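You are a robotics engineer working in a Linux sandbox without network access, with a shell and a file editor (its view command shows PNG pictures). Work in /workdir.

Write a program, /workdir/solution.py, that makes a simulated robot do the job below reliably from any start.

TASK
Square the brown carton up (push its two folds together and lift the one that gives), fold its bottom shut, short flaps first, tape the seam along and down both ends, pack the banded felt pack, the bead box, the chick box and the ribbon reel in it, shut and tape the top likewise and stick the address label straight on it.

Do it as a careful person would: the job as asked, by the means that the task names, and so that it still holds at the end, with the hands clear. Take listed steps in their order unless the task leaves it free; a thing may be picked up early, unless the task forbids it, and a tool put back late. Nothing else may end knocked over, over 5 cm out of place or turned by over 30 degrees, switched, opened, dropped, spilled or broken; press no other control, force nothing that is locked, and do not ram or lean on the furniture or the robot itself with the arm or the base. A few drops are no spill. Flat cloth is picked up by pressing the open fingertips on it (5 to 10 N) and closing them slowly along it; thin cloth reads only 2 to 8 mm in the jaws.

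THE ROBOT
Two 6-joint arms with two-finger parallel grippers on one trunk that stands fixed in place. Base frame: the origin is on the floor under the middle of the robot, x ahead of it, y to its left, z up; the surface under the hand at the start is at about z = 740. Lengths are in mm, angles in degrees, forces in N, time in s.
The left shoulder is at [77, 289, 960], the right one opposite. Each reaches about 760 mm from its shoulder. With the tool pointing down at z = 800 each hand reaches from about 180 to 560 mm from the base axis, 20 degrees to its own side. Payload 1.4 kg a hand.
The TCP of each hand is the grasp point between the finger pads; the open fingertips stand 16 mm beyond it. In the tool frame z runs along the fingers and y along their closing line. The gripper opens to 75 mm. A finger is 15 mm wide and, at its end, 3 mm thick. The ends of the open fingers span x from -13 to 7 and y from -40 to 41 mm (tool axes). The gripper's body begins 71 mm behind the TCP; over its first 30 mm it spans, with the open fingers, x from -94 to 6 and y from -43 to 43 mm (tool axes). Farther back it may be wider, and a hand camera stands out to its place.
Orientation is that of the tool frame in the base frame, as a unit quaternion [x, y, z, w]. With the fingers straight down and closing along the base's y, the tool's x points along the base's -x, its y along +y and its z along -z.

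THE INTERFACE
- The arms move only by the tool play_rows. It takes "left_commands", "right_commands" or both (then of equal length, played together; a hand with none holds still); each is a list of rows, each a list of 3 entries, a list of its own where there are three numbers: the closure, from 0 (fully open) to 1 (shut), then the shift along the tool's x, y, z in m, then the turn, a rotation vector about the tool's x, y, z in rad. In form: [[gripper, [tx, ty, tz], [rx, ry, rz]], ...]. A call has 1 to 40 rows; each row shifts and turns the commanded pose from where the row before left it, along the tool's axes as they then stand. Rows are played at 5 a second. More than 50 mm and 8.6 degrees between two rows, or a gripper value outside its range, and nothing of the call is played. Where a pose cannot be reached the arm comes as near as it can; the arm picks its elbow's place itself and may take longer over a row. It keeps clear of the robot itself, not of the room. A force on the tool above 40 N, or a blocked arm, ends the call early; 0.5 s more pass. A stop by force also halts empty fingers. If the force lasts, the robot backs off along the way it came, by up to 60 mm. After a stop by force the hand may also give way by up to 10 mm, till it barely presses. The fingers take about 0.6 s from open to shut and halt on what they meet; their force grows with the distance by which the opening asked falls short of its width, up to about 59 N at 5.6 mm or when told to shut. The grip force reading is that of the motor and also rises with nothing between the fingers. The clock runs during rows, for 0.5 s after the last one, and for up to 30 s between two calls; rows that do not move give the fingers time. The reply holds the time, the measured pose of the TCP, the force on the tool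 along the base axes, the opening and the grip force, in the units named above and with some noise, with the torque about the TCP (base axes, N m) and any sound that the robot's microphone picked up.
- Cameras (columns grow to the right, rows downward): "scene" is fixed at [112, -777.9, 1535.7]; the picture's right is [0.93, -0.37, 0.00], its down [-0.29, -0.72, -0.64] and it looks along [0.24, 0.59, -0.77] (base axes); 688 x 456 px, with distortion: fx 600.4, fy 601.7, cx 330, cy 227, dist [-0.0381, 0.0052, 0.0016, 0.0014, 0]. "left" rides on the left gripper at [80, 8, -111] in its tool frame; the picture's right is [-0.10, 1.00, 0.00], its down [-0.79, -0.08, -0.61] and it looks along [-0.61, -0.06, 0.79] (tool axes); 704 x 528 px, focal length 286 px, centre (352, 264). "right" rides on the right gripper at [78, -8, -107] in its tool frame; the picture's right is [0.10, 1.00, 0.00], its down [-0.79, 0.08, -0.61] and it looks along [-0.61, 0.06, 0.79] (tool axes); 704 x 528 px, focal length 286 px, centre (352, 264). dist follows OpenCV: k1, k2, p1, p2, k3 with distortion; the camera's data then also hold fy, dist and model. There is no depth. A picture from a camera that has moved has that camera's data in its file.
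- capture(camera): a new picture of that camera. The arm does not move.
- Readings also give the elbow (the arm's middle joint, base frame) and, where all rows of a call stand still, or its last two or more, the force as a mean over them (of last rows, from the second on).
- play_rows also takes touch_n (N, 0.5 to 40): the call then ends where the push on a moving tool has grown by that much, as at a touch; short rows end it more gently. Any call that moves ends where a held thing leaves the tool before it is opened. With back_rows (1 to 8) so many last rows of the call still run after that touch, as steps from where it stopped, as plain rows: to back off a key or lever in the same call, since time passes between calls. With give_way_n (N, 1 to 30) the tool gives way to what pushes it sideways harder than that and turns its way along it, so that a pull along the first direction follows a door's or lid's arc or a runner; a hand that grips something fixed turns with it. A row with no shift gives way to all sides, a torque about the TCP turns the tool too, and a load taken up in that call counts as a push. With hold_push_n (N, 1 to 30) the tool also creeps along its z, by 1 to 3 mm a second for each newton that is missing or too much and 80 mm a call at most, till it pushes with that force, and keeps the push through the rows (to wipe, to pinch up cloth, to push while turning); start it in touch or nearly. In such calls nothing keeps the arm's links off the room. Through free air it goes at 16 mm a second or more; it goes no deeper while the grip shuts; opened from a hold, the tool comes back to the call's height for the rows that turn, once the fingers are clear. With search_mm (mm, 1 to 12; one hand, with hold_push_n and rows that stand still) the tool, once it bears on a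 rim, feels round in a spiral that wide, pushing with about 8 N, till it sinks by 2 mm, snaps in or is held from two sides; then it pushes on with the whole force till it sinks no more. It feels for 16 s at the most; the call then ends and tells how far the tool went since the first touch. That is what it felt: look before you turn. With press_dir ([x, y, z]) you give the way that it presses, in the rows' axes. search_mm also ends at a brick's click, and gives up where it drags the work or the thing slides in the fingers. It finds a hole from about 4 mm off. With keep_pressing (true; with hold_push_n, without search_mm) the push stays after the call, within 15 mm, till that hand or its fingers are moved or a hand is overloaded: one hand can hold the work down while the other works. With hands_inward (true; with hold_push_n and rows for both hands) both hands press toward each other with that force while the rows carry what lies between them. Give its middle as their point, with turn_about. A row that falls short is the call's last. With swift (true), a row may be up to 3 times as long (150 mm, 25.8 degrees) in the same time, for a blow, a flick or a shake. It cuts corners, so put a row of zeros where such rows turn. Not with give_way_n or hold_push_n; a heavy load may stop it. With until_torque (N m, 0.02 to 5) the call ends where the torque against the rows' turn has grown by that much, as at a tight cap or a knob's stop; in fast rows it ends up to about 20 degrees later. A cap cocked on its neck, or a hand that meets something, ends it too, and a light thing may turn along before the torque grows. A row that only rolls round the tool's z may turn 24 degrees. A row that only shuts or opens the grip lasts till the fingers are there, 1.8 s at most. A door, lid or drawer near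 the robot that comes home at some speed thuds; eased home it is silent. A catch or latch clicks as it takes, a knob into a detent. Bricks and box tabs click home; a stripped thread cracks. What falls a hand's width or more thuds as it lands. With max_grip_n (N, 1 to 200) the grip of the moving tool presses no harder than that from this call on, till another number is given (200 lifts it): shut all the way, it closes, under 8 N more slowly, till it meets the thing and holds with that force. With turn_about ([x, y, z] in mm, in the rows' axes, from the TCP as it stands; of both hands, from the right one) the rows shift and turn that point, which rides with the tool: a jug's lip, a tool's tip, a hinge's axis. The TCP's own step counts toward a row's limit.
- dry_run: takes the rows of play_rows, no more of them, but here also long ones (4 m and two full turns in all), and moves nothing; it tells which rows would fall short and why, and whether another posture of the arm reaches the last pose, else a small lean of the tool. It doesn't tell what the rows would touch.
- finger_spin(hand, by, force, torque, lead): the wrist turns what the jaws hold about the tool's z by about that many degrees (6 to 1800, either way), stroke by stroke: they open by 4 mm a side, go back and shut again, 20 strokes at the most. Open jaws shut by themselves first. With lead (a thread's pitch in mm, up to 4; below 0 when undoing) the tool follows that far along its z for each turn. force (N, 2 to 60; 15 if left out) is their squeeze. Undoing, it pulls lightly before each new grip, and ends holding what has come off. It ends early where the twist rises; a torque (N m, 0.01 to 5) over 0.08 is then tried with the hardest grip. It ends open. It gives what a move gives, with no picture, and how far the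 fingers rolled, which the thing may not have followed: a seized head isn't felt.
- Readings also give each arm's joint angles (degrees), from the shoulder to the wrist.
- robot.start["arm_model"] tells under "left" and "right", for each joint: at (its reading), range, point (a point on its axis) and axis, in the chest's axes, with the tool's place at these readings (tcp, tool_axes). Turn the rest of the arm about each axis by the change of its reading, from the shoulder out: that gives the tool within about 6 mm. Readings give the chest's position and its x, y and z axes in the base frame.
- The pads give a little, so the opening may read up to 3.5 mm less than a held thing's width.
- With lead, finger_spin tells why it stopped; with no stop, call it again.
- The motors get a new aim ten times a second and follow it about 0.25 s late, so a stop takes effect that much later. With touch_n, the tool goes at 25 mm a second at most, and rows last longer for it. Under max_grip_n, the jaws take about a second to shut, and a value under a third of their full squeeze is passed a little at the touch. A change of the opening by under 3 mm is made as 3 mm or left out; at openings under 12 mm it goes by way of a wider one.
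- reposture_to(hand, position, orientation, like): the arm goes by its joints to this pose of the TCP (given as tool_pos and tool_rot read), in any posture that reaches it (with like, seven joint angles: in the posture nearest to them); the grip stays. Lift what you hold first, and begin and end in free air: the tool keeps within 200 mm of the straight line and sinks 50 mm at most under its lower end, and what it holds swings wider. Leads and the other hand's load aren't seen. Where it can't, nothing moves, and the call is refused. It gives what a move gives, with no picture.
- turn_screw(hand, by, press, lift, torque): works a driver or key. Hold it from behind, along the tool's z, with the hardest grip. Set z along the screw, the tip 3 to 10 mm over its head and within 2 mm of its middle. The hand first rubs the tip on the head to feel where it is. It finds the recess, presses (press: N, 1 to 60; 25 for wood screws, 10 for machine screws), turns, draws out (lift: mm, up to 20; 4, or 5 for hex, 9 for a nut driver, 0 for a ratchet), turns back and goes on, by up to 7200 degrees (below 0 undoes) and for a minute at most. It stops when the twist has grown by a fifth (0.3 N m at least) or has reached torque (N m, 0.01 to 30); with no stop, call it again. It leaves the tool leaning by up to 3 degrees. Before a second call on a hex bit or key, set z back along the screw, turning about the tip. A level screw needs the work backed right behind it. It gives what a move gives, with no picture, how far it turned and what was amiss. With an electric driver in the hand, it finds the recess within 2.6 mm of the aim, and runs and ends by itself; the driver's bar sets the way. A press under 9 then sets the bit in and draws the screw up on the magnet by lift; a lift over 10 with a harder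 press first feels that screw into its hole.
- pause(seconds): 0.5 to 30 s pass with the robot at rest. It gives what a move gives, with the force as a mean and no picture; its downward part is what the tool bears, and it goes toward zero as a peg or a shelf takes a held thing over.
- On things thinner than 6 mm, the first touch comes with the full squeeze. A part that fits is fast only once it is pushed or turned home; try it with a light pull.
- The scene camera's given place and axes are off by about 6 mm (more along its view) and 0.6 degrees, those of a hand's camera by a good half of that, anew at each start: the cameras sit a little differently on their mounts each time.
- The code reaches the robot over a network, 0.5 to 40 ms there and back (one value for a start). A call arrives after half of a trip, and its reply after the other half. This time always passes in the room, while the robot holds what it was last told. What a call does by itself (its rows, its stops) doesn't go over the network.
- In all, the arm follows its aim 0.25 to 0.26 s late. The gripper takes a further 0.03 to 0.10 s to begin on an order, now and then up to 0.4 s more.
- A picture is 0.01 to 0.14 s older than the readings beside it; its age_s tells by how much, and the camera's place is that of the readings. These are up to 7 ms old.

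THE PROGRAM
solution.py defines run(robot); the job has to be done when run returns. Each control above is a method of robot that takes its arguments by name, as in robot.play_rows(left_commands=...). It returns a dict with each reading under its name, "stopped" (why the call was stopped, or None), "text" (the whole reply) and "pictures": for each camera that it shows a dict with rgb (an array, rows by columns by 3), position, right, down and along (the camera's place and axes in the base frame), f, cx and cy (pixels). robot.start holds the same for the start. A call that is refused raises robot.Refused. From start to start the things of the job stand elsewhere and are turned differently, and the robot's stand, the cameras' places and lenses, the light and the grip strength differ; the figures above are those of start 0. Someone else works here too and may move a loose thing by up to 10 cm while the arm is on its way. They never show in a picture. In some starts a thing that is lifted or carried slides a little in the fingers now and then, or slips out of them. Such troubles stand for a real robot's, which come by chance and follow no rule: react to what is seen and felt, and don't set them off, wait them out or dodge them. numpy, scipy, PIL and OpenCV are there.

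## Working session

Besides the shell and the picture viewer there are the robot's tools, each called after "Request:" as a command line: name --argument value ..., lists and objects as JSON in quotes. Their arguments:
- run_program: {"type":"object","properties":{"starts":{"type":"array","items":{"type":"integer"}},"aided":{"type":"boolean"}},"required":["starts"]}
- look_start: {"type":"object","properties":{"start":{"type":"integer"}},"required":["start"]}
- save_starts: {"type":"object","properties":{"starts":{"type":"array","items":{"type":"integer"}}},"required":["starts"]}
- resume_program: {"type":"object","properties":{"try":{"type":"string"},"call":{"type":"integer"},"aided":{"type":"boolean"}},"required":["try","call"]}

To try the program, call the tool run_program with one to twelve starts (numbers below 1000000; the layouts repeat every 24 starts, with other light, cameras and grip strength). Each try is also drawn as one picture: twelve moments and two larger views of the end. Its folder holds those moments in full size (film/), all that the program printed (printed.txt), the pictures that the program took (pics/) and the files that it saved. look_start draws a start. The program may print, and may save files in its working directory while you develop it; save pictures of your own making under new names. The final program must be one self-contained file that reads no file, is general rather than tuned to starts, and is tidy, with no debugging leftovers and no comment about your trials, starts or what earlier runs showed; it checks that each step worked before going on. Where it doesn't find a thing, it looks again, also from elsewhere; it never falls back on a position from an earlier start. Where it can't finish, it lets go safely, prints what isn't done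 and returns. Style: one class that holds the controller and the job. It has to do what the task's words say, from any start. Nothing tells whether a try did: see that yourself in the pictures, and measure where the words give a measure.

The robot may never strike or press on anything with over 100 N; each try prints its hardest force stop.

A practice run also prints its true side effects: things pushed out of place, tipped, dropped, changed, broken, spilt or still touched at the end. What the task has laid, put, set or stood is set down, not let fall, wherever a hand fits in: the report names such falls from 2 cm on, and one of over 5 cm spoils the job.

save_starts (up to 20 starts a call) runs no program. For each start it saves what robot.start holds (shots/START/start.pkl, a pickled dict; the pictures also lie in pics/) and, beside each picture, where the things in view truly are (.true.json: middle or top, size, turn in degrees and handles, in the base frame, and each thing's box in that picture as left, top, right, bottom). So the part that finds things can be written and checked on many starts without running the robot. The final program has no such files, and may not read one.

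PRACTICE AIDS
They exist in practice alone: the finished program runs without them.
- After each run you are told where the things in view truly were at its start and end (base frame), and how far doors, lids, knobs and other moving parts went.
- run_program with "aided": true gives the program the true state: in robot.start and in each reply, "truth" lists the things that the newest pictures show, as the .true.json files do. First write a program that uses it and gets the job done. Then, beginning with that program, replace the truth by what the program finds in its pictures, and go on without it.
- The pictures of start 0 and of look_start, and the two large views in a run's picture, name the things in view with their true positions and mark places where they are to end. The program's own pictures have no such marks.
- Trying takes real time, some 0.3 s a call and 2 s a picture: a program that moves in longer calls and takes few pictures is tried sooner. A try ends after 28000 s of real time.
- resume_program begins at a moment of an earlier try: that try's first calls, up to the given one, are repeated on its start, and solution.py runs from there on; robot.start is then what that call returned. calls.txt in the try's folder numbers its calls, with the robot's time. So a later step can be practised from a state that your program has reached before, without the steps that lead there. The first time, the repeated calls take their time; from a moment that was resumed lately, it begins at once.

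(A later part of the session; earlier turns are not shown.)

```bash
cd /workdir && cat src/35_look.py src/38_room.py src/90_job.py
```

```text
    # ------------------------------------------------------------------ seeing

    def view(self, hand):
        """A new picture; the table in the camera's first one sets what counts as white."""
        picture = self.call("capture", camera=hand)["pictures"][hand]
        if hand not in self.white:
            view = View(hand, self.angles(hand), picture, 1)
            colours = view.sample(view.rgb, view.pixels(MAP[60:130, 60:250], self.error[hand])).reshape(-1, 3)
            colours = colours[np.ptp(colours, axis=1) < 0.22 * colours.max(1)]
            self.white[hand] = np.median(colours[colours.sum(1) > 0.7 * np.percentile(colours.sum(1), 80)], 0)
        return View(hand, self.angles(hand), picture, self.white[hand])

    def from_above(self, views, masks, height):
        """A map of the share of the views in whose masks each spot at a height above the table lies."""
        votes, seen, points = 0, 0.02, MAP + height * Z
        for view, mask in zip(views, masks):
            pixels = view.pixels(points, self.error[view.hand])
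            sight = view.camera(self.error[view.hand])[0] - points
            weight = unit(sight)[..., 2] ** 4 * np.nan_to_num(view.sample(mask | (1 - view.hidden()), pixels))
            votes, seen = votes + weight * np.nan_to_num(view.sample(mask, pixels)), seen + weight
        return np.float32(votes / seen)

    def search(self, views, name):
        """Places and turns at which a thing's colour shows from above, the best first."""
        model, scores = rigid_model(name, (0, 0, 0)), []
        top = max(centre[2] + np.abs(axes[2]) @ half for centre, axes, half in model["shape"](model["guess"]))
        share = self.from_above(views, [view.patches(model["colour"]) for view in views], top - TABLE - 3)
        grid = np.stack(np.meshgrid(*[np.arange(-80, 81) * MAP_STEP] * 2, 0, indexing="ij"), -1)[:, :, 0]
        for deg in TURNS[name]:
            gaps = block_gaps(grid, [footprint(block) for block in model["shape"]((0, 0, deg))])
            inside, ring = gaps < 2, (gaps > 8) & (gaps < 30)
            scores.append(cv2.filter2D(share, -1, inside / inside.sum() - 0.7 * ring / ring.sum(), borderType=cv2.BORDER_CONSTANT))
        scores = np.array(scores)
        for _ in range(3):
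            way, *cell = np.unravel_index(scores.argmax(), scores.shape)
            yield vec(*MAP[tuple(cell)][:2], TURNS[name][way])
            scores[:, np.linalg.norm(MAP - MAP[tuple(cell)], axis=-1) < 70] = -1

    def fit(self, views, models, slack, gates=GATES, hints=()):
        """Fit things to the outlines in some views, and with them the errors of the arms that took the views.

        A model holds a colour, a function that gives blocks, a guess of its arguments and how far they may be off.
        Gates tell, in falling order, by how many pixels an outline may miss. A hint gives residuals of an arm's errors.
        Tells for each thing its arguments and how many points of outline agree with it.
        """
        hands = {view.hand for view in views}
        state = {**{name: model["guess"] for name, model in models.items()}, **{hand: self.error[hand] for hand in hands}}
        guess, spread = {**state, **self.calibration}, {**{name: model["spread"] for name, model in models.items()}, **dict.fromkeys(hands, slack)}
        edges = {name: [view.outline(model["colour"]) for view in views] for name, model in models.items()}
        owner = {name: np.repeat(np.arange(len(views)), [edge.shape[1] for edge in edges[name]]) for name in models}
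        edges = {name: np.concatenate(edges[name], 1) for name in models}

        def misses(state, chosen, side=0):
            origins, axes = (np.array(part) for part in zip(*[view.camera(state[view.hand]) for view in views]))
            return [views[0].focal * ray_gaps(origins[owner[name][some]], apply(axes[owner[name][some]], edges[name][side, some]),
                                              models[name]["shape"](state[name])) for name, some in chosen.items()]

        def residuals(state):
            return np.concatenate([weights * np.concatenate(misses(state, chosen))] + [hint(state) for hint in hints]
                                  + [(state[key] - guess[key]) / spread[key] for key in state])

        every = {name: np.arange(len(owner[name])) for name in models}
        for gate in gates:
            chosen, weights = {}, []
            for name, miss, outer in zip(models, misses(state, every), misses(state, every, 1)):
                some = np.flatnonzero((np.abs(miss) < 2.5 * gate) & (outer - miss > 0.5))
                chosen[name] = some = some[::1 + len(some) // 500]
                trust = 1 / (1 + (miss[some] / gate) ** 2) ** 2
                total = np.bincount(owner[name][some], trust, len(views))[owner[name][some]]
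                weights.append(np.sqrt(trust * np.minimum(8 / total, 0.5)) / max(0.7, gate / 6))
            weights, free = np.concatenate(weights), [(key, step) for key in state for step in np.diag(spread[key]) if step.max() > 0.02]
            now = residuals(state)
            slopes = np.array([residuals({**state, key: state[key] + step / 100}) - now for key, step in free]).T * 100
            for (key, step), amount in zip(free, np.linalg.lstsq(slopes, -now, rcond=None)[0]):
                state[key] = state[key] + amount * step
        self.error = {**self.error, **{hand: state[hand] for hand in hands}}
        return {name: (state[name], np.sum((np.abs(miss) < 1.5) & (outer - miss > 0.5)))
                for name, miss, outer in zip(models, misses(state, every), misses(state, every, 1))}

    def match(self, views, colour, blocks):
        """How well blocks agree with the views, up to 1: their colour fills them and ends at their outline."""
        pixels = np.stack(np.meshgrid(np.arange(3, 704, 5), np.arange(3, 528, 5)), -1).reshape(-1, 2)
        counts = np.zeros((2, 2))
        for view in views:
            origin, axes = view.camera(self.error[view.hand])
            gaps = view.focal * ray_gaps(origin[None], view.rays(pixels) @ axes.T, blocks)
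            filled, plain, hidden = (image[pixels[:, 1], pixels[:, 0]] for image in (view.patches(colour), view.mask(colour), view.hidden()))
            shown = (hidden == 0) | (plain == 1)
            for row, (zone, right) in enumerate((((-12 < gaps) & (gaps < -2), filled), ((2 < gaps) & (gaps < 12), 1 - plain))):
                counts[row] += right[zone & shown].sum(), (zone & shown).sum()
        return (counts[:, 0] / (counts[:, 1] + 3)).sum() - 1

    def best_fit(self, views, model, shifts, slack=0 * SLACK):
        """Fit a thing from several guesses; tells how well the best fit matches, and its arguments."""
        fits = []
        for shift in shifts:
            guess = model["guess"] + np.pad(shift, (0, len(model["guess"]) - 3))
            self.error = {**self.error, **{view.hand: self.calibration[view.hand] for view in views}}
            arguments, count = self.fit(views, {"thing": {**model, "guess": guess}}, slack + 0.001)["thing"]
            fits.append((count, arguments, self.error))
        _, arguments, self.error = max(fits, key=lambda fit: fit[0])
        return self.match(views, model["colour"], model["shape"](arguments)), arguments

    def find(self, views, name):
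        """Search the whole table for a thing; tells how well it matches, and its place."""
        turns = (0, 45, 90, 135) if name.endswith("box") else (0,)
        fits = []
        for place in self.search(views, name):
            fits.append(self.best_fit(views, rigid_model(name, place), [deg * Z for deg in turns]))
            if fits[-1][0] > FAIR_MATCH:
                break
        return max(fits, key=lambda fit: fit[0])

    def right_way_round(self, views, place):
        """The flat carton's outline is the same after half a turn, but the slots between its flaps lie off its middle."""
        other = vec(*place[:2] + 2 * HALF_WIDTH * heading(place[2])[:2], place[2] + 180)
        across, along = combinations((-100, -85, -70, 70, 85, 100), range(34, 47, 2))
        slots = np.column_stack([along, across, 10 + 0 * along]).reshape(6, -1, 3)

        def darkness(place):
            origin, axes = on_table(place)
            values = np.vstack([view.sample(view.value, view.pixels(origin + slots @ axes.T, self.error[view.hand])) for view in views])
            return np.nanmedian(values.min(1) / values.max(1))

        return min((place, other), key=darkness)

    def note(self, name, place):
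        self.places[name] = place
        self.blocks.update(bulk(name, place))

    def expect(self, box, upper, lower, skew=0.0):
        """Note the opened carton's pose, the angles of its flaps and its skew."""
        self.box, self.bends = box, np.r_[skew, upper, lower]
        self.forget("carton")
        self.blocks.update({f"carton {number}": block for number, block in enumerate(placed(panels(skew, upper, lower), *box))})

    def model(self, name):
        return carton_model(self.box, self.bends) if name == "carton" else rigid_model(name, self.places[name])

    def adopt(self, name, arguments):
        if name == "carton":
            centre, axes = self.box
            self.expect((vec(*arguments[:2], centre[2]), turn(Z, arguments[2]) @ axes), arguments[4:8], arguments[8:], arguments[3])
        else:
            self.note(name, arguments)
        if "carton" in name:
            self.last_seen = self.box, self.bends

    def recall(self, box, bends):
        """Take the carton to be as it was at some time, flat or opened, and tell by which name it goes then."""
        if box:
            self.expect(box, bends[1:5], bends[5:], bends[0])
            return "carton"
        self.box = self.bends = None
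        self.forget("carton")
        self.note("flat carton", self.places["flat carton"])
        return "flat carton"

    def corners(self, name):
        """Points that move with a thing."""
        model = self.model(name)
        return np.array([centre for centre, _, _ in model["shape"](model["guess"])[:4]])

    def overview(self, target, hands=SIDE, slant=1.0):
        """Views of a spot from afar, one from each hand that is free."""
        sight, tasks = ATTITUDES @ SIGHT, {}
        for hand in hands:
            if not self.held[hand]:
                wish = unit(slant * (0.5 * X - 0.8 * SIDE[hand] * Y) - 1.4 * Z)
                place = target - 340 * sight
                dislike = 40 * (1 - sight @ wish) + ((self.solve(hand, place, ATTITUDES, CAMERA) - PARKED) ** 2).sum(1) / 2500
                tasks[hand] = dict(knots=[dict(place=place, axes=ATTITUDES, dislike=dislike, blocks=self.surroundings())],
                                   point=CAMERA, opening=STROKE)
        ways = self.plan_both("look", tasks) if len(tasks) == 2 else {
            hand: self.plan_one(hand, "look", **task) for hand, task in tasks.items()}
        self.arrive(ways)
        return [self.view(hand) for hand in ways]

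    def glance(self, name, hands):
        """Look at a thing from where the hands are; tells whether it shows near its place."""
        views, model = [self.view(hand) for hand in hands], self.model(name)
        score, arguments = self.best_fit(views, {**model, "spread": np.minimum(model["spread"], 3)}, [0 * Z], SLACK)
        if score < GOOD_MATCH:
            score, arguments = self.best_fit(views, model, [0 * Z], SLACK)
        if name == "carton":
            self.error = dict(self.calibration)
            return score > FAIR_MATCH and np.abs(arguments - model["guess"])[:3] @ vec(1, 1, 2) < 20
        if score > FAIR_MATCH:
            self.note(name, arguments)
        return score > FAIR_MATCH

    def spot(self, views, name):
        """Look for a thing in some views, near its place first; tells whether it shows."""
        model = self.model(name)
        score, arguments = self.best_fit(views, model, [0 * Z])
        if score < GOOD_MATCH + 0.1 * (name == "carton"):
            other = self.best_fit(views, model, SHIFTS) if name == "carton" else self.find(views, name)
            score, arguments = other if other[0] > score + 0.03 else (score, arguments)
        if score < (GOOD_MATCH if "carton" in name else FAIR_MATCH):
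            return False
        self.adopt(name, self.right_way_round(views, arguments) if name == "flat carton" else arguments)
        return True

    def locate(self, name):
        """Look for a thing from afar, at last from all round, and tell the views that show it.

        The carton may be as it is expected to be, or still as it was last seen.
        """
        target, states = self.corners(name).mean(0), [(self.box, self.bends)]
        if self.last_seen[1] is not self.bends:
            states.append(self.last_seen)
        for look in (lambda: self.overview(target), lambda: self.overview(target, slant=0.3), self.tour):
            with suppress(Trouble):
                views = look()
                if any(self.spot(views, self.recall(*state)) for state in states) if "carton" in name else self.spot(views, name):
                    return views
                if "carton" in name:
                    self.recall(*states[0])
        raise Trouble(f"the {name} can't be found as it should be")

    def on_top(self, views):
        """Maps, one for each view, of how strong the colour of the carton's top is, in steps of 2 mm from its middle."""
        centre, axes = self.box
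        grid = np.stack(np.meshgrid(np.arange(-104, 105, 2), np.arange(-74, 75, 2), HALF_HEIGHT + CARD / 2, indexing="ij"), -1)[:, :, 0]
        return np.array([view.sample(view.saturation, view.pixels(centre + grid @ axes.T, self.error[view.hand])) for view in views])

    def tour(self, scatter=0.0):
        """Views of the whole table from both hands."""
        views = []
        for hand in ("right", "left"):
            self.park(OTHER[hand])
            for q in SURVEY[hand] + scatter * self.random.normal(size=np.shape(SURVEY[hand])):
                if margin(q) > 1 and self.clearance(hand, q, self.surroundings()) > 5:
                    with suppress(Trouble):
                        self.travel({hand: q}, {hand: self.opening[hand] if self.held[hand] else STROKE})
                        views.append(self.view(hand))
        return views

    def survey(self, views):
        """Find all things, and with them the errors of both arms."""
        hints = [fingertip_hint([view for view in views if view.hand == hand]) for hand in SIDE]
        name = "flat carton"
        place = self.fit(views, {name: rigid_model(name, next(self.search(views, name)))}, UNKNOWN, GATES, hints)[name][0]
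        self.calibration = self.error
        models = {name: rigid_model(name, self.right_way_round(views, place))}
        models.update({name: rigid_model(name, self.find(views, name)[1]) for name in TURNS if name not in models})
        self.calibration = dict.fromkeys(SIDE, np.zeros(15))
        for name, (place, _) in self.fit(views, models, UNKNOWN, GATES[2:], hints).items():
            self.note(name, place)
        self.calibration = self.error
        bare = self.from_above(views, [np.uint8((view.saturation < 0.12) & (view.value > 0.55)) for view in views], 0) > 0.6
        covered = block_gaps(MAP, [footprint(block) for name, place in self.places.items() for block in bulk(name, place).values()]) < 0
        top = cv2.morphologyEx(np.uint8(bare | covered), cv2.MORPH_CLOSE, np.ones((15, 15)))
        self.inland = MAP_STEP * cv2.distanceTransform(np.pad(top, 1), cv2.DIST_L2, 5)[1:-1, 1:-1]
        return {name: self.match(views, model["colour"], model["shape"](self.places[name])) for name, model in models.items()}

    # ------------------------------------------------------------------ making room

    def ashore(self, block):
        """How far a level block stays from the table's edge; beyond it, zero."""
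        cells = np.round((spots(block) - MAP[0, 0])[:, :2] / MAP_STEP).astype(int)
        return self.inland[tuple(np.clip(cells, 0, vec(*self.inland.shape).astype(int) - 1).T)].min()

    def gap(self, names, zones):
        """How far some things stay from some zones."""
        return min(block_gaps(spots(block), zones).min() for name in names for block in bulk(name, self.places[name]).values())

    def work_zones(self, work):
        """Where the opened carton stands while it is shut, is turned over, and stands while it is packed."""
        return [patch((*work, WORK_AZIMUTH), -135, 135, 100), patch((*work, 0), -125, 115, 95), patch(PACKING, -125, 125, 95)]

    def flat_zones(self, goal):
        """Where the flat carton and the fingers go as it is drawn to a place, squared there and taken to be shut."""
        start, squared = self.places["flat carton"], vec(*goal[:2] + SLIDE * heading(goal[2])[:2], goal[2])
        return ([patch(between(start, goal, share), -110, 260, 124) for share in np.linspace(0.1, 1, 6)] + [patch(goal, -145, 290, 25)]
                + [patch(place, -115, 115, 120) for place in np.linspace(squared, (*self.work, WORK_AZIMUTH - 180), 4)[:3]])

    def choose_work(self, best):
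        """The place near the best one for both hands at which the carton has the most room while it is shut."""

        def dislike(work):
            zones = self.work_zones(work)
            return (np.linalg.norm((work - best) / vec(12, 30)) ** 2 + np.maximum(25 - self.gap(["feeder"], zones), 0) / 3
                    + (self.ashore(patch((*work, WORK_AZIMUTH), -100, 100, 65)) == 0) * (450 - work[0]) / 5
                    + sum(self.gap([name], zones) < 0 for name in GOODS if name in self.blocks))

        self.work = min(best + np.column_stack(combinations((-10, 0, 10), range(-45, 31, 15))), key=dislike)

    def awkwardness(self, goal):
        """How ill a place suits the squaring: for the arms' reach, the table's edge and the things that are in the way."""
        steps = [(2, 0, 0, 14, 0), (2, 18, 1, 0, 0), (30, 6, 0, 0, 0), (80, 4, 0, 0, 0), (105, 4, 0, 0, SLIDE)]
        ways, zones = self.squaring(on_table(goal), steps, dict.fromkeys(SIDE, 0)), self.flat_zones(goal)
        fixed = self.surroundings("table", "carton", *GOODS)
        shortfalls = [(16 - margin(way["aims"]).min()) / 5 for way in ways.values()]
        shortfalls += [(20 - self.clearance(hand, way["q"], fixed, way["opening"]).min()) / 8 for hand, way in ways.items()]
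        shortfalls += [(15 - self.gap(["feeder", "gun"], zones)) / 6, (15 - self.gap(["feeder"], [patch(goal, SLIDE - 195, 0, 124)])) / 6,
                       (370 - goal[0]) / 15, 3 * (self.ashore(patch(goal, -125, 270, 70)) == 0)]
        return (np.maximum(shortfalls, 0) ** 2).sum()

    def squaring_place(self):
        """The flat carton's own place if that will do, else the best one near it."""
        place = self.places["flat carton"]
        best = min(np.column_stack(combinations(range(350, 451, 20), range(-240, -89, 25), (-96, -90))),
                   key=lambda goal: self.awkwardness(goal) + np.linalg.norm(goal - place) / 100 + np.linalg.norm(goal - FLAT_PLACE) / 70
                   + 0.7 * sum(self.gap([name], self.flat_zones(goal)) < 10 for name in GOODS))
        return place if self.awkwardness(place) < self.awkwardness(best) + 2.5 else best

    def free_places(self, name, zones, near):
        """Places for a thing that lie clear of the zones and of the other things, the roomiest and nearest first."""
        others = [footprint(block) for block in self.surroundings("table", name)]
        x, y, azimuth = combinations(np.arange(200, 620, 15), np.arange(-110, 380, 15), range(-90, 90, 30))
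        points = np.column_stack([x, y, 0 * x + TABLE])[:, None] + spots((0 * Z, np.eye(3), GOODS[name])) @ np.swapaxes(turn(Z, azimuth), 1, 2)
        room = block_gaps(points, others).min(1)
        free = block_gaps(points, others + zones).min(1) > 20
        dislike = np.maximum(55 - room, 0) / 8 + np.hypot(x - near[0], y - near[1]) / 60
        for index in np.flatnonzero(free)[np.argsort(dislike[free])]:
            place = vec(x[index], y[index], azimuth[index])
            if self.ashore(bulk(name, place)[name]) > 14:
                yield place

    def tidy(self, zones):
        for name in sorted(GOODS, key=lambda name: self.places[name][1]):
            self.achieve(f"move the {name} out of the way", lambda: self.move_thing(name, self.free_places(name, zones, STORE)),
                         lambda: self.gap([name], zones) >= 8)

    def plan_drag(self, poses, arms):
        """Ways on which both hands press on a face, far apart, and draw it along; a function gives its middle and axes."""
        steps = ((0, 50, 0), (0, 4, 0), (0, 0, 7), (0.33, 0, 7), (0.67, 0, 7), (1, 0, 7), (1, 4, 0), (1, 50, 0))
        tools, blocks, choices = ATTITUDES[ATTITUDES[:, 2, 2] < -cos(30)], self.surroundings("carton", "table"), []
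        for arm in arms:
            arm = arm * np.sign((poses(0.33)[1] @ arm)[1])
            with suppress(Trouble):
                choices.append(self.plan_both("draw the carton", {hand: dict(point=TIP, opening=0, touching=True, knots=[
                    press_knot(poses(share)[0] + poses(share)[1] @ (height * Z + SIDE[hand] * arm), Z, force, blocks, tools)
                    for share, height, force in steps]) for hand in SIDE}))
                choices[-1]["left"]["cost"] += (200 - np.linalg.norm(arm)) / 4
        return min(choices, key=lambda ways: sum(way["cost"] for way in ways.values()), default={"left": None})

    def draw_flat(self, goal):
        def place(share):
            start = self.places["flat carton"]
            return between(start, goal, share * 45 / max(abs(goal[2] - start[2]), 45))

        def face(share):
            origin, axes = on_table(place(share))
            return origin + axes @ vec(HALF_WIDTH, 0, 7), axes

        self.follow(self.approach("flat carton", lambda: self.plan_drag(face, DRAG_ARMS)), range(1, 8))
        self.note("flat carton", place(1))
        self.locate("flat carton")

    def make_room(self):
        """Move the goods that are in the way, and draw the flat carton to where the hands can square it."""
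        self.choose_work(WORK)
        for _ in range(6):
            goal = self.squaring_place()
            self.tidy(self.work_zones(self.work) + self.flat_zones(goal))
            if goal is self.places["flat carton"]:
                return
            self.draw_flat(goal)
        raise Trouble("the flat carton doesn't come to where it has room")

    # ------------------------------------------------------------------ the job

    def look_round(self):
        """Find all things; what stands behind them is kept clear of as a whole."""
        self.blocks.update(things=(vec(500, 0, TABLE + 40), np.eye(3), vec(450, 900, 45)),
                           back=(vec(800, -250, 885), np.eye(3), vec(190, 330, 145)))
        missing = [name for name, score in self.survey(self.tour(5 * self.attempt)).items() if score < FAIR_MATCH]
        if missing:
            self.forget(*TURNS, "carton")
            self.places = {}
            raise Trouble(f"the {missing[0]} can't be found")
        self.forget("things")
        self.blocks["back"] = vec(self.places["feeder"][0] + 300, -100, 885), np.eye(3), vec(200, 500, 145)

    def put_down(self, hand):
        """Set down what a hand holds."""
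        name, _ = self.held[hand]
        if name == "gun":
            self.lay_gun()
        elif name in GOODS:
            self.set_down(hand, self.free_places(name, [], self.places[name]))

    def recover(self):
        """After trouble: let go of the carton, draw the hands back, put down what they hold and look at the carton."""
        for hand in SIDE:
            if self.held[hand] and self.held[hand][0] == "flap":
                self.let_go(hand, 40)
            self.draw_back(hand)
        for hand in SIDE:
            if self.held[hand]:
                with suppress(Trouble):
                    self.put_down(hand)
        if self.places:
            self.locate("carton" if self.box else "flat carton")

    def achieve(self, what, step, reached=None):
        """Do a step till it has reached its end; without a test for that, till it goes through."""
        for attempt in range(ATTEMPTS):
            if reached and reached():
                return
            self.attempt = attempt
            try:
                step()
                if not reached:
                    return
            except Trouble as trouble:
                print(f"Trouble while trying to {what}: {trouble}.")
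                self.recover()
        if not (reached and reached()):
            raise Trouble(f"{ATTEMPTS} attempts to {what} have failed")

    def ready_gun(self):
        self.gun_home = self.slide_gun(self.handy_place)

    def stands(self):
        return abs(self.box[1][2, 2]) > 0.7

    def steps(self):
        """The job: for each step its words, its action and, unless it checks itself, a test for its end."""

        def shut(end):
            return [(f"fold the {end}'s short flaps", self.fold_short, lambda: min(self.bends[1:3]) > 22),
                    (f"crease the {end}'s short flaps", self.crease_short, None),
                    (f"fold the {end}'s long flaps", self.fold_long, lambda: min(self.bends[3:5]) > 30),
                    (f"tape the {end}", self.seal, None)]

        return [("find the things", self.look_round, None),
                ("turn the tape gun to the hand", self.ready_gun, None),
                ("square the carton up", self.square, lambda: self.box is not None),
                ("stand it bottom up", lambda: self.stand_up(
                    standing(self.work, WORK_AZIMUTH, HALF_HEIGHT + FLAP + 3), (FLAP, FLAP), OUTSIDE), self.stands),
                *shut("bottom"),
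                ("lay the carton down", self.lay_down, lambda: not self.stands()),
                ("stand it top up", lambda: self.stand_up(
                    standing(PACKING[:2], PACKING[2] - 90, HALF_HEIGHT + 5), (FLAP, 2), CROSSWISE), self.stands),
                *[(f"pack the {name}", lambda name=name: self.pack(name), None) for name in STOWAGE],
                ("choose a place for the packed carton", lambda: self.choose_work(TOP_WORK), None),
                *shut("top"),
                ("put the tape gun back", lambda: self.slide_gun(lambda: self.gun_home), None),
                ("stick the label on", self.label, None),
                ("take the hands away", lambda: self.park(*SIDE), None)]

    def work_through(self):
        """Do the job; where it can't be finished, let go safely and tell what is left."""
        steps = self.steps()
        try:
            while steps:
                self.achieve(*steps[0])
                steps.pop(0)
            print("The carton is packed, taped and labelled.")
        except (Trouble, self.robot.Refused) as trouble:
            print(f"Giving up: {trouble}. Not done: {'; '.join(step[0] for step in steps)}.")
            for last_step in (self.recover, lambda: self.park(*SIDE)):
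                with suppress(Trouble, self.robot.Refused):
                    last_step()


def run(robot):
    Packer(robot).work_through()
```

```bash
cd /workdir && cat src/40_square.py src/50_turn.py src/60_fold.py
```

```text
    # ------------------------------------------------------------------ squaring the carton

    def squaring(self, flat, steps, heights):
        """Ways on which the fingertips push the two folds together while the right one follows its fold up.

        The hands lean, with the jaws so far open that one fingertip stands on the table while the other is level with
        the fold. A step holds the wall's angle, the push, the right hand's lift, a gap to the folds and a slide.
        """
        origin, (along, away, _) = flat[0], flat[1].T
        deg, push, lift, gap, slide = np.array(steps, float).T
        low = origin + times(slide - HALF_LENGTH, along) + CARD * Z
        high = low + times(2 * HALF_LENGTH + 2 * HALF_WIDTH * cos(deg), along) + times(2 * HALF_WIDTH * sin(deg), Z)
        diagonal, risen, slope = unit(high - low), np.clip((deg - 20) / 70, 0, 1.3), np.tan(np.radians(GAUGE_LEAN))
        climb = np.clip(deg - 55, 0, 20)
        plans = {"left": (low + times(climb * cos(deg) - gap, along) + times(climb * sin(deg), Z),
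                          times(slope + 0.8 * risen, along) + times(0.15 * risen, away),
                          times(push * (diagonal @ along), along) - times(3 * (gap <= 0) * (deg < 50), Z)),
                 "right": (high + times(gap, along), times(0.45 * risen, away) - slope * along,
                           times(lift, Z) - times(push, diagonal))}
        ways = {}
        for hand, (place, lean, force) in plans.items():
            q = self.solve(hand, place + times(heights[hand], Z), frame(lean - Z, -away), GAUGE_TIP[hand])
            ways[hand] = dict(q=q, aims=self.loaded(hand, q, force, GAUGE_TIP[hand]), opening=GAUGE[hand])
        return ways

    def open_up(self):
        """Push the folds together, lift the right one past the square and slide the carton to where it has room."""
        ways = self.approach("flat carton", lambda: self.squaring(
            on_table(self.places["flat carton"]), [(2, 0, 0, 14, 0)] * 3, dict.fromkeys(SIDE, vec(55, 20, -11))))
        flat = on_table(self.places["flat carton"])
        self.follow(ways, [1, 2], mm=6)
        heights = {hand: self.pose(hand, point=GAUGE_TIP[hand])[0][2] - self.pose(hand, ways[hand]["q"][2], GAUGE_TIP[hand])[0][2] - 11
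                   for hand in SIDE}
        steps = [(deg, push, lift, 0, 0) for deg, push, lift in (
            (2, 0, -3), (2, 3, -3), (2, 6, -2), (2, 12, 0), (2, 18, 1), (5, 18, 1), (9, 18, 1), (13, 14, 1), (20, 9, 0),
            (30, 6, 0), (45, 4, 0), (60, 4, 0))]
        steps += [(deg, 4, 0, 0, share * SLIDE) for deg, share in ((70, 0), (80, 0), (88, 0.5), (96, 1), (105, 1))]
        self.follow(self.squaring(flat, steps, heights), range(len(steps)), deg=2.5)
        return flat[0] + SLIDE * flat[1][:, 0], flat[1]

    def overbend(self, flat):
        """The right fingertip bends the walls far past the square, so that they spring back to it."""
        origin, (along, away, _) = flat[0], flat[1].T
        self.lift_off("left", 70 * Z - 90 * along)
        self.park("left")
        deg = vec(112, 120, 127, 133, 137, 128, 120, 112, 104, 96, 88)
        radius = 2 * HALF_WIDTH + np.where(np.arange(11) > 4, 1.2 * np.maximum(125 - deg, 0), 0)
        place = origin + times(HALF_LENGTH + radius * cos(deg), along) + times(CARD + radius * sin(deg), Z)
        q = self.solve("right", place, self.pose("right")[1], GAUGE_TIP["right"])
        force = times(np.where(np.arange(11) > 4, np.clip((deg - 105) / 12, 0, 3), 4), -Z)
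        ways = {"right": dict(q=q, aims=self.loaded("right", q, force, GAUGE_TIP["right"]))}
        self.track(ways, [0, 1, 2, 3, 4, 4], gain=0.5, most=7, mm=12)
        self.call("pause", seconds=20)
        self.follow(ways, range(5, 11), mm=18)
        self.lift_off("right", 30 * Z + 60 * along)

    def square(self):
        self.make_room()
        flat = self.open_up()
        self.overbend(flat)
        self.expect(lying(flat[0][:2], self.places["flat carton"][2] + 180), OPEN, OPEN)
        self.locate("carton")

    # ------------------------------------------------------------------ turning the carton

    def flight(self, start, goal, roll, ends, size):
        """Poses (share of the way, centre, axes) in which the carton goes clear of the table, rolling about its x."""
        (centre, axes), (end_centre, end_axes) = start, goal
        swing = Rotation.from_matrix(end_axes @ (axes @ turn(X, roll)).T).as_rotvec()
        path = [(share, centre + (end_centre - centre) * share,
                 Rotation.from_rotvec(swing * share).as_matrix() @ axes @ turn(X, roll * share))
                for share in np.linspace(0, 1, 3 + int(abs(roll) / 18))]
        lifts = [TABLE + 20 - lowest_point(whole_carton(box, ends, size)) for _, *box in path]
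        return [(share, c + Z * lift, a) for lift, (share, c, a) in zip(lifts, path)]

    def plan_stand(self, hand, start, goal, ends, size, bend=28.0):
        """A way on which one hand takes the lying carton by its upper near flap and stands it up.

        The hand comes from above, so the jaws first bend the flap up; the carton follows as it is lifted.
        """
        centre, axes = start
        hinge = vec(0, CARD / 2 - size[1], -HALF_HEIGHT)
        tilted = axes @ turn(X, -bend)
        taken = centre + axes @ hinge - tilted @ hinge, tilted
        slant, side, along = combinations(range(-72, 73, 6), (1, -1), (-30, -15, 0, 15, 30))
        fingers = times(cos(slant), Z) + times(sin(slant), X)
        grip = frame(fingers, times(side, np.cross(Y, fingers)))
        point = hinge - (FLAP - 12) * Z + times(along, X)
        steps = ([(taken[0] + rise * Z, tilted, back, start) for rise, back in ((-18, 60), (-16, -12), (6, -12))]
                 + [(c, a, 0, (c, a)) for _, c, a in self.flight(taken, goal, bend - 90, ends, size)]
                 + [(goal[0] - 3 * Z, goal[1], 0, goal), (*goal, 50, goal)])
        knots = [dict(place=c + apply(a, point - back * fingers), axes=a @ grip, dislike=np.abs(along) / 60,
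                      blocks=self.surroundings("carton") + tube(box, hinge, ends, size)) for c, a, back, box in steps]
        return self.plan(hand, knots, 0 * Z, 64, PARKED, rigid=True)

    def take_flap(self, hand):
        self.hold(hand, "flap")
        if not 0.8 < self.jaws(hand, 0) < 8:
            raise Trouble("the fingers missed the flap")

    def stand_up(self, goal, ends, size):
        """Stand the lying carton up; its poses go with the size, which tells whether it lies lengthwise or crosswise."""
        twist = turn(Z, -90 * (size is CROSSWISE))
        ways = self.approach("carton", lambda: self.best_hand(
            lambda hand: self.plan_stand(hand, (self.box[0], self.box[1] @ twist), goal, ends, size)))
        (hand, way), = ways.items()
        last = len(way["q"]) - 1
        self.follow(ways, [1, 2])
        self.take_flap(hand)
        self.expect(upright(goal[0], goal[1] @ twist.T), OPEN, self.bends[1:5])
        self.follow(ways, range(3, last), mm=12, deg=4)
        self.let_go(hand, 30)
        self.follow(ways, [last], mm=12)
        self.locate("carton")

    def plan_lay(self, start, goal, squeeze=8.0):
        """Ways on which the fingertips lift the carton by its long walls and set it down on its right end.

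        They hold it left of its middle, so it turns by its own weight. They hold only with their ends, so the
        fingers have to point nearly straight at the walls.
        """
        ends, spot = (FLAP, 2), vec(0, -55, -5)
        steps = ([(*start, gap, force, 0) for gap, force in ((18, 0), (3, 0), (0, squeeze))]
                 + [(*pose, 0, squeeze, 0.5) for _, *pose in self.flight(start, goal, -90, ends, CROSSWISE)]
                 + [(goal[0] - 2 * Z, goal[1], 0, squeeze, 0)] + [(*goal, gap, 0, 0) for gap in (3, 28)])
        knots = {hand: [] for hand in SIDE}
        for centre, axes, gap, force, weight in steps:
            blocks = self.surroundings("carton") + [whole_carton((centre, axes), (FLAP, 40), CROSSWISE + 40 * Y)]
            for hand in SIDE:
                out = -SIDE[hand] * axes[:, 0]
                knot = press_knot(centre + out * (CROSSWISE[0] + gap) + axes @ spot, out, force, blocks,
                                  ATTITUDES[ATTITUDES[:, :, 2] @ out < -cos(36)])
                knots[hand].append({**knot, "force": knot["force"] + weight * Z, "dislike": 8 * knot["dislike"]})
        return self.plan_both("turn the carton", {hand: dict(knots=knots[hand], point=TIP, opening=0, touching=True) for hand in SIDE})

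    def lay_down(self):
        """Both hands give the standing carton a quarter turn on to its right end."""
        self.bring(self.work, WORK_AZIMUTH + 2)
        start = self.box[0], self.box[1] @ turn(Z, -90)
        for azimuth in (80, 70, 90, 60):
            goal = lying(start[0][:2] + 40 * X[:2], azimuth, CROSSWISE)
            with suppress(Trouble):
                ways = self.plan_lay(start, goal)
                break
        else:
            raise Trouble("the hands find no way to turn the carton")
        self.approach("carton", lambda: ways)
        self.expect((goal[0], goal[1] @ turn(Z, 90)), SHUT, OPEN)
        self.follow(ways, range(1, len(ways["left"]["q"])), mm=8, deg=3.5)
        self.locate("carton")

    # ------------------------------------------------------------------ sliding the standing carton

    def plan_shift(self, hand, poses):
        """A way on which one hand takes the carton by a flap that stands up, and slides it; a function gives its poses."""
        folds = dict(zip(FLAPS, self.bends[1:5]))
        slant, side = combinations(range(-60, 61, 6), (1, -1))
        knots = []
        for share, back in [(0, 65), (0, 0), (0.33, 0), (0.67, 0), (1, 0), (1, 65)]:
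            box, places, tools = poses(share), [], []
            for name in (name for name in FLAPS if folds[name] < 65):
                point, normal = on_flap(box, name, folds[name], FLAP - 14, off=0)
                fingers = times(cos(slant), unit(crease(box, name)[0] - point)) + times(sin(slant), np.cross(Z, crease(box, name)[1]))
                places.append(point - back * fingers)
                tools.append(frame(fingers, times(side, np.cross(normal, fingers))))
            knots.append(dict(place=np.vstack(places), axes=np.vstack(tools), dislike=np.tile(np.abs(slant) / 40, len(tools)),
                              blocks=self.surroundings("carton") + open_carton(box, folds)))
        return self.plan(hand, knots, 0 * Z, 40, PARKED, rigid=True)

    def shift(self, place, swing):
        """Slide the carton to a place and turn it: by a flap if one stands up, else with both hands on its top."""
        centre, axes = self.box

        def poses(share, height=0.0):
            return centre + share * vec(*place - centre[:2], 0) + height * Z, turn(Z, share * swing) @ axes

        if min(self.bends[1:5]) < 65:
            ways = self.approach("carton", lambda: self.best_hand(lambda hand: self.plan_shift(hand, poses)))
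            hand, = ways
            self.settle(hand, ways[hand]["q"][1])
            self.take_flap(hand)
            self.follow(ways, [2, 3, 4], mm=10)
            self.let_go(hand, 40)
            self.follow(ways, [5], mm=15)
        else:
            self.follow(self.approach("carton", lambda: self.plan_drag(
                lambda share: poses(share, HALF_HEIGHT + CARD / 2), TOP_ARMS)), range(1, 8))
        self.expect(poses(1), self.bends[1:5], self.bends[5:], self.bends[0])
        self.locate("carton")

    def bring(self, place, azimuth):
        """Bring the carton to a place unless it is near enough; after trouble it has to be nearer."""
        for _ in range(2):
            centre, axes = self.box
            swing = (azimuth - arctan(axes[1, 0], axes[0, 0]) + 90) % 180 - 90
            if max(np.linalg.norm(place - centre[:2]) / 24, abs(swing) / 9) > (0.45 if self.attempt else 1):
                self.shift(place, swing)

    # ------------------------------------------------------------------ folding the flaps

    def approach_flaps(self, what, knots, opening, touching=True):
        """Bring both hands to the start of ways whose knots a function gives for each of them."""
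        self.bring(self.work, WORK_AZIMUTH)
        return self.approach("carton", lambda: self.plan_both(what, {
            hand: dict(knots=knots(hand), point=TIP, opening=opening, touching=touching) for hand in SIDE}))

    def see_flaps(self, upper):
        self.expect(self.box, upper, self.bends[5:], self.bends[0])
        return self.locate("carton")

    def fold_short(self):
        """Both hands hook the short flaps and draw them in against each other, so that the carton stays put.

        A skew carton is pushed near its sharp corners, which squares it as the flaps go in.
        """
        steps = ((-12, 0, 45), (-12, 0, 0), (0, 1, 0), (12, 2, 0), (28, 4, 0), (45, 4.5, 0), (62, 4.5, 0),
                 (80, 4.5, 0), (94, 4.5, 0), (70, 1, 0), (42, 0, 0), (38, 0, 30))

        def knots(hand):
            blocks = self.surroundings("carton") + open_carton(self.box, {"far": -3, "near": -3})
            return [hook_knot(self.box, hand, deg, 55, force, blocks, 30, 0.9 * self.bends[0], rise) for deg, force, rise in steps]

        ways = self.approach_flaps("fold the short flaps", knots, 30)
        self.track(ways, range(1, 9), gain=0.5, most=9)
        self.call("pause", seconds=2)
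        self.follow(ways, range(9, len(steps)), mm=15)
        self.see_flaps((48, 48, 0, 0))

    def crease_short(self):
        """Each hand pinches a short flap far down toward its wall, so that it stays level when it springs back."""
        wide, narrow = 66, 26
        steps = ((-52, 0), (-25, 0.5), (0, 3), (14, 4.5), (26, 4.5), (40, 4.5))

        def knots(hand):
            blocks = self.surroundings("carton") + open_carton(self.box, {"far": 0, "near": 0})[2:]
            return [pinch_knot(self.box, hand, (narrow - CARD) / 2, *step, blocks) for step in steps]

        ways = self.approach_flaps("crease the short flaps", knots, wide, touching=False)
        trim = self.track(ways, range(1, 5))
        trim = self.track(ways, [5, 5], trim, opening=narrow)
        short = max(self.pose(hand, point=TIP)[0][2] - self.pose(hand, way["q"][5], TIP)[0][2] for hand, way in ways.items())
        self.call("pause", seconds=22)
        self.track(ways, [4], trim, opening=wide)
        self.follow(ways, [2, 1, 0], mm=15)
        if short > 15:
            raise Trouble("a short flap didn't go down")
        self.see_flaps((90, 90, 0, 0))

    def fold_long(self):
        """Both hands push the long flaps down together and hold them till they have taken a set."""
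        steps = ((-22, 58, 0), (-6, 58, 0), (5, 58, 2), (13, 59, 4), (21, 60, 5), (30, 61, 5), (40, 61, 5),
                 (50, 60, 5), (62, 57, 5), (75, 54, 5.5), (88, 50, 6), (62, 57, 0), (35, 61, 0), (10, 70, 0))

        def knots(hand):
            return [fold_knot(self.box, {"left": "far", "right": "near"}[hand], deg, radius, force, self.surroundings("carton")
                              + open_carton(self.box, dict(zip(FLAPS, (90, 90, max(deg, 0), max(deg, 0)))))) for deg, radius, force in steps]

        ways = self.approach_flaps("fold the long flaps", knots, 0)
        self.track(ways, range(1, 11))
        self.call("pause", seconds=15)
        self.follow(ways, range(11, len(steps)), mm=15)
        self.see_flaps((90, 90, 47, 47))
```

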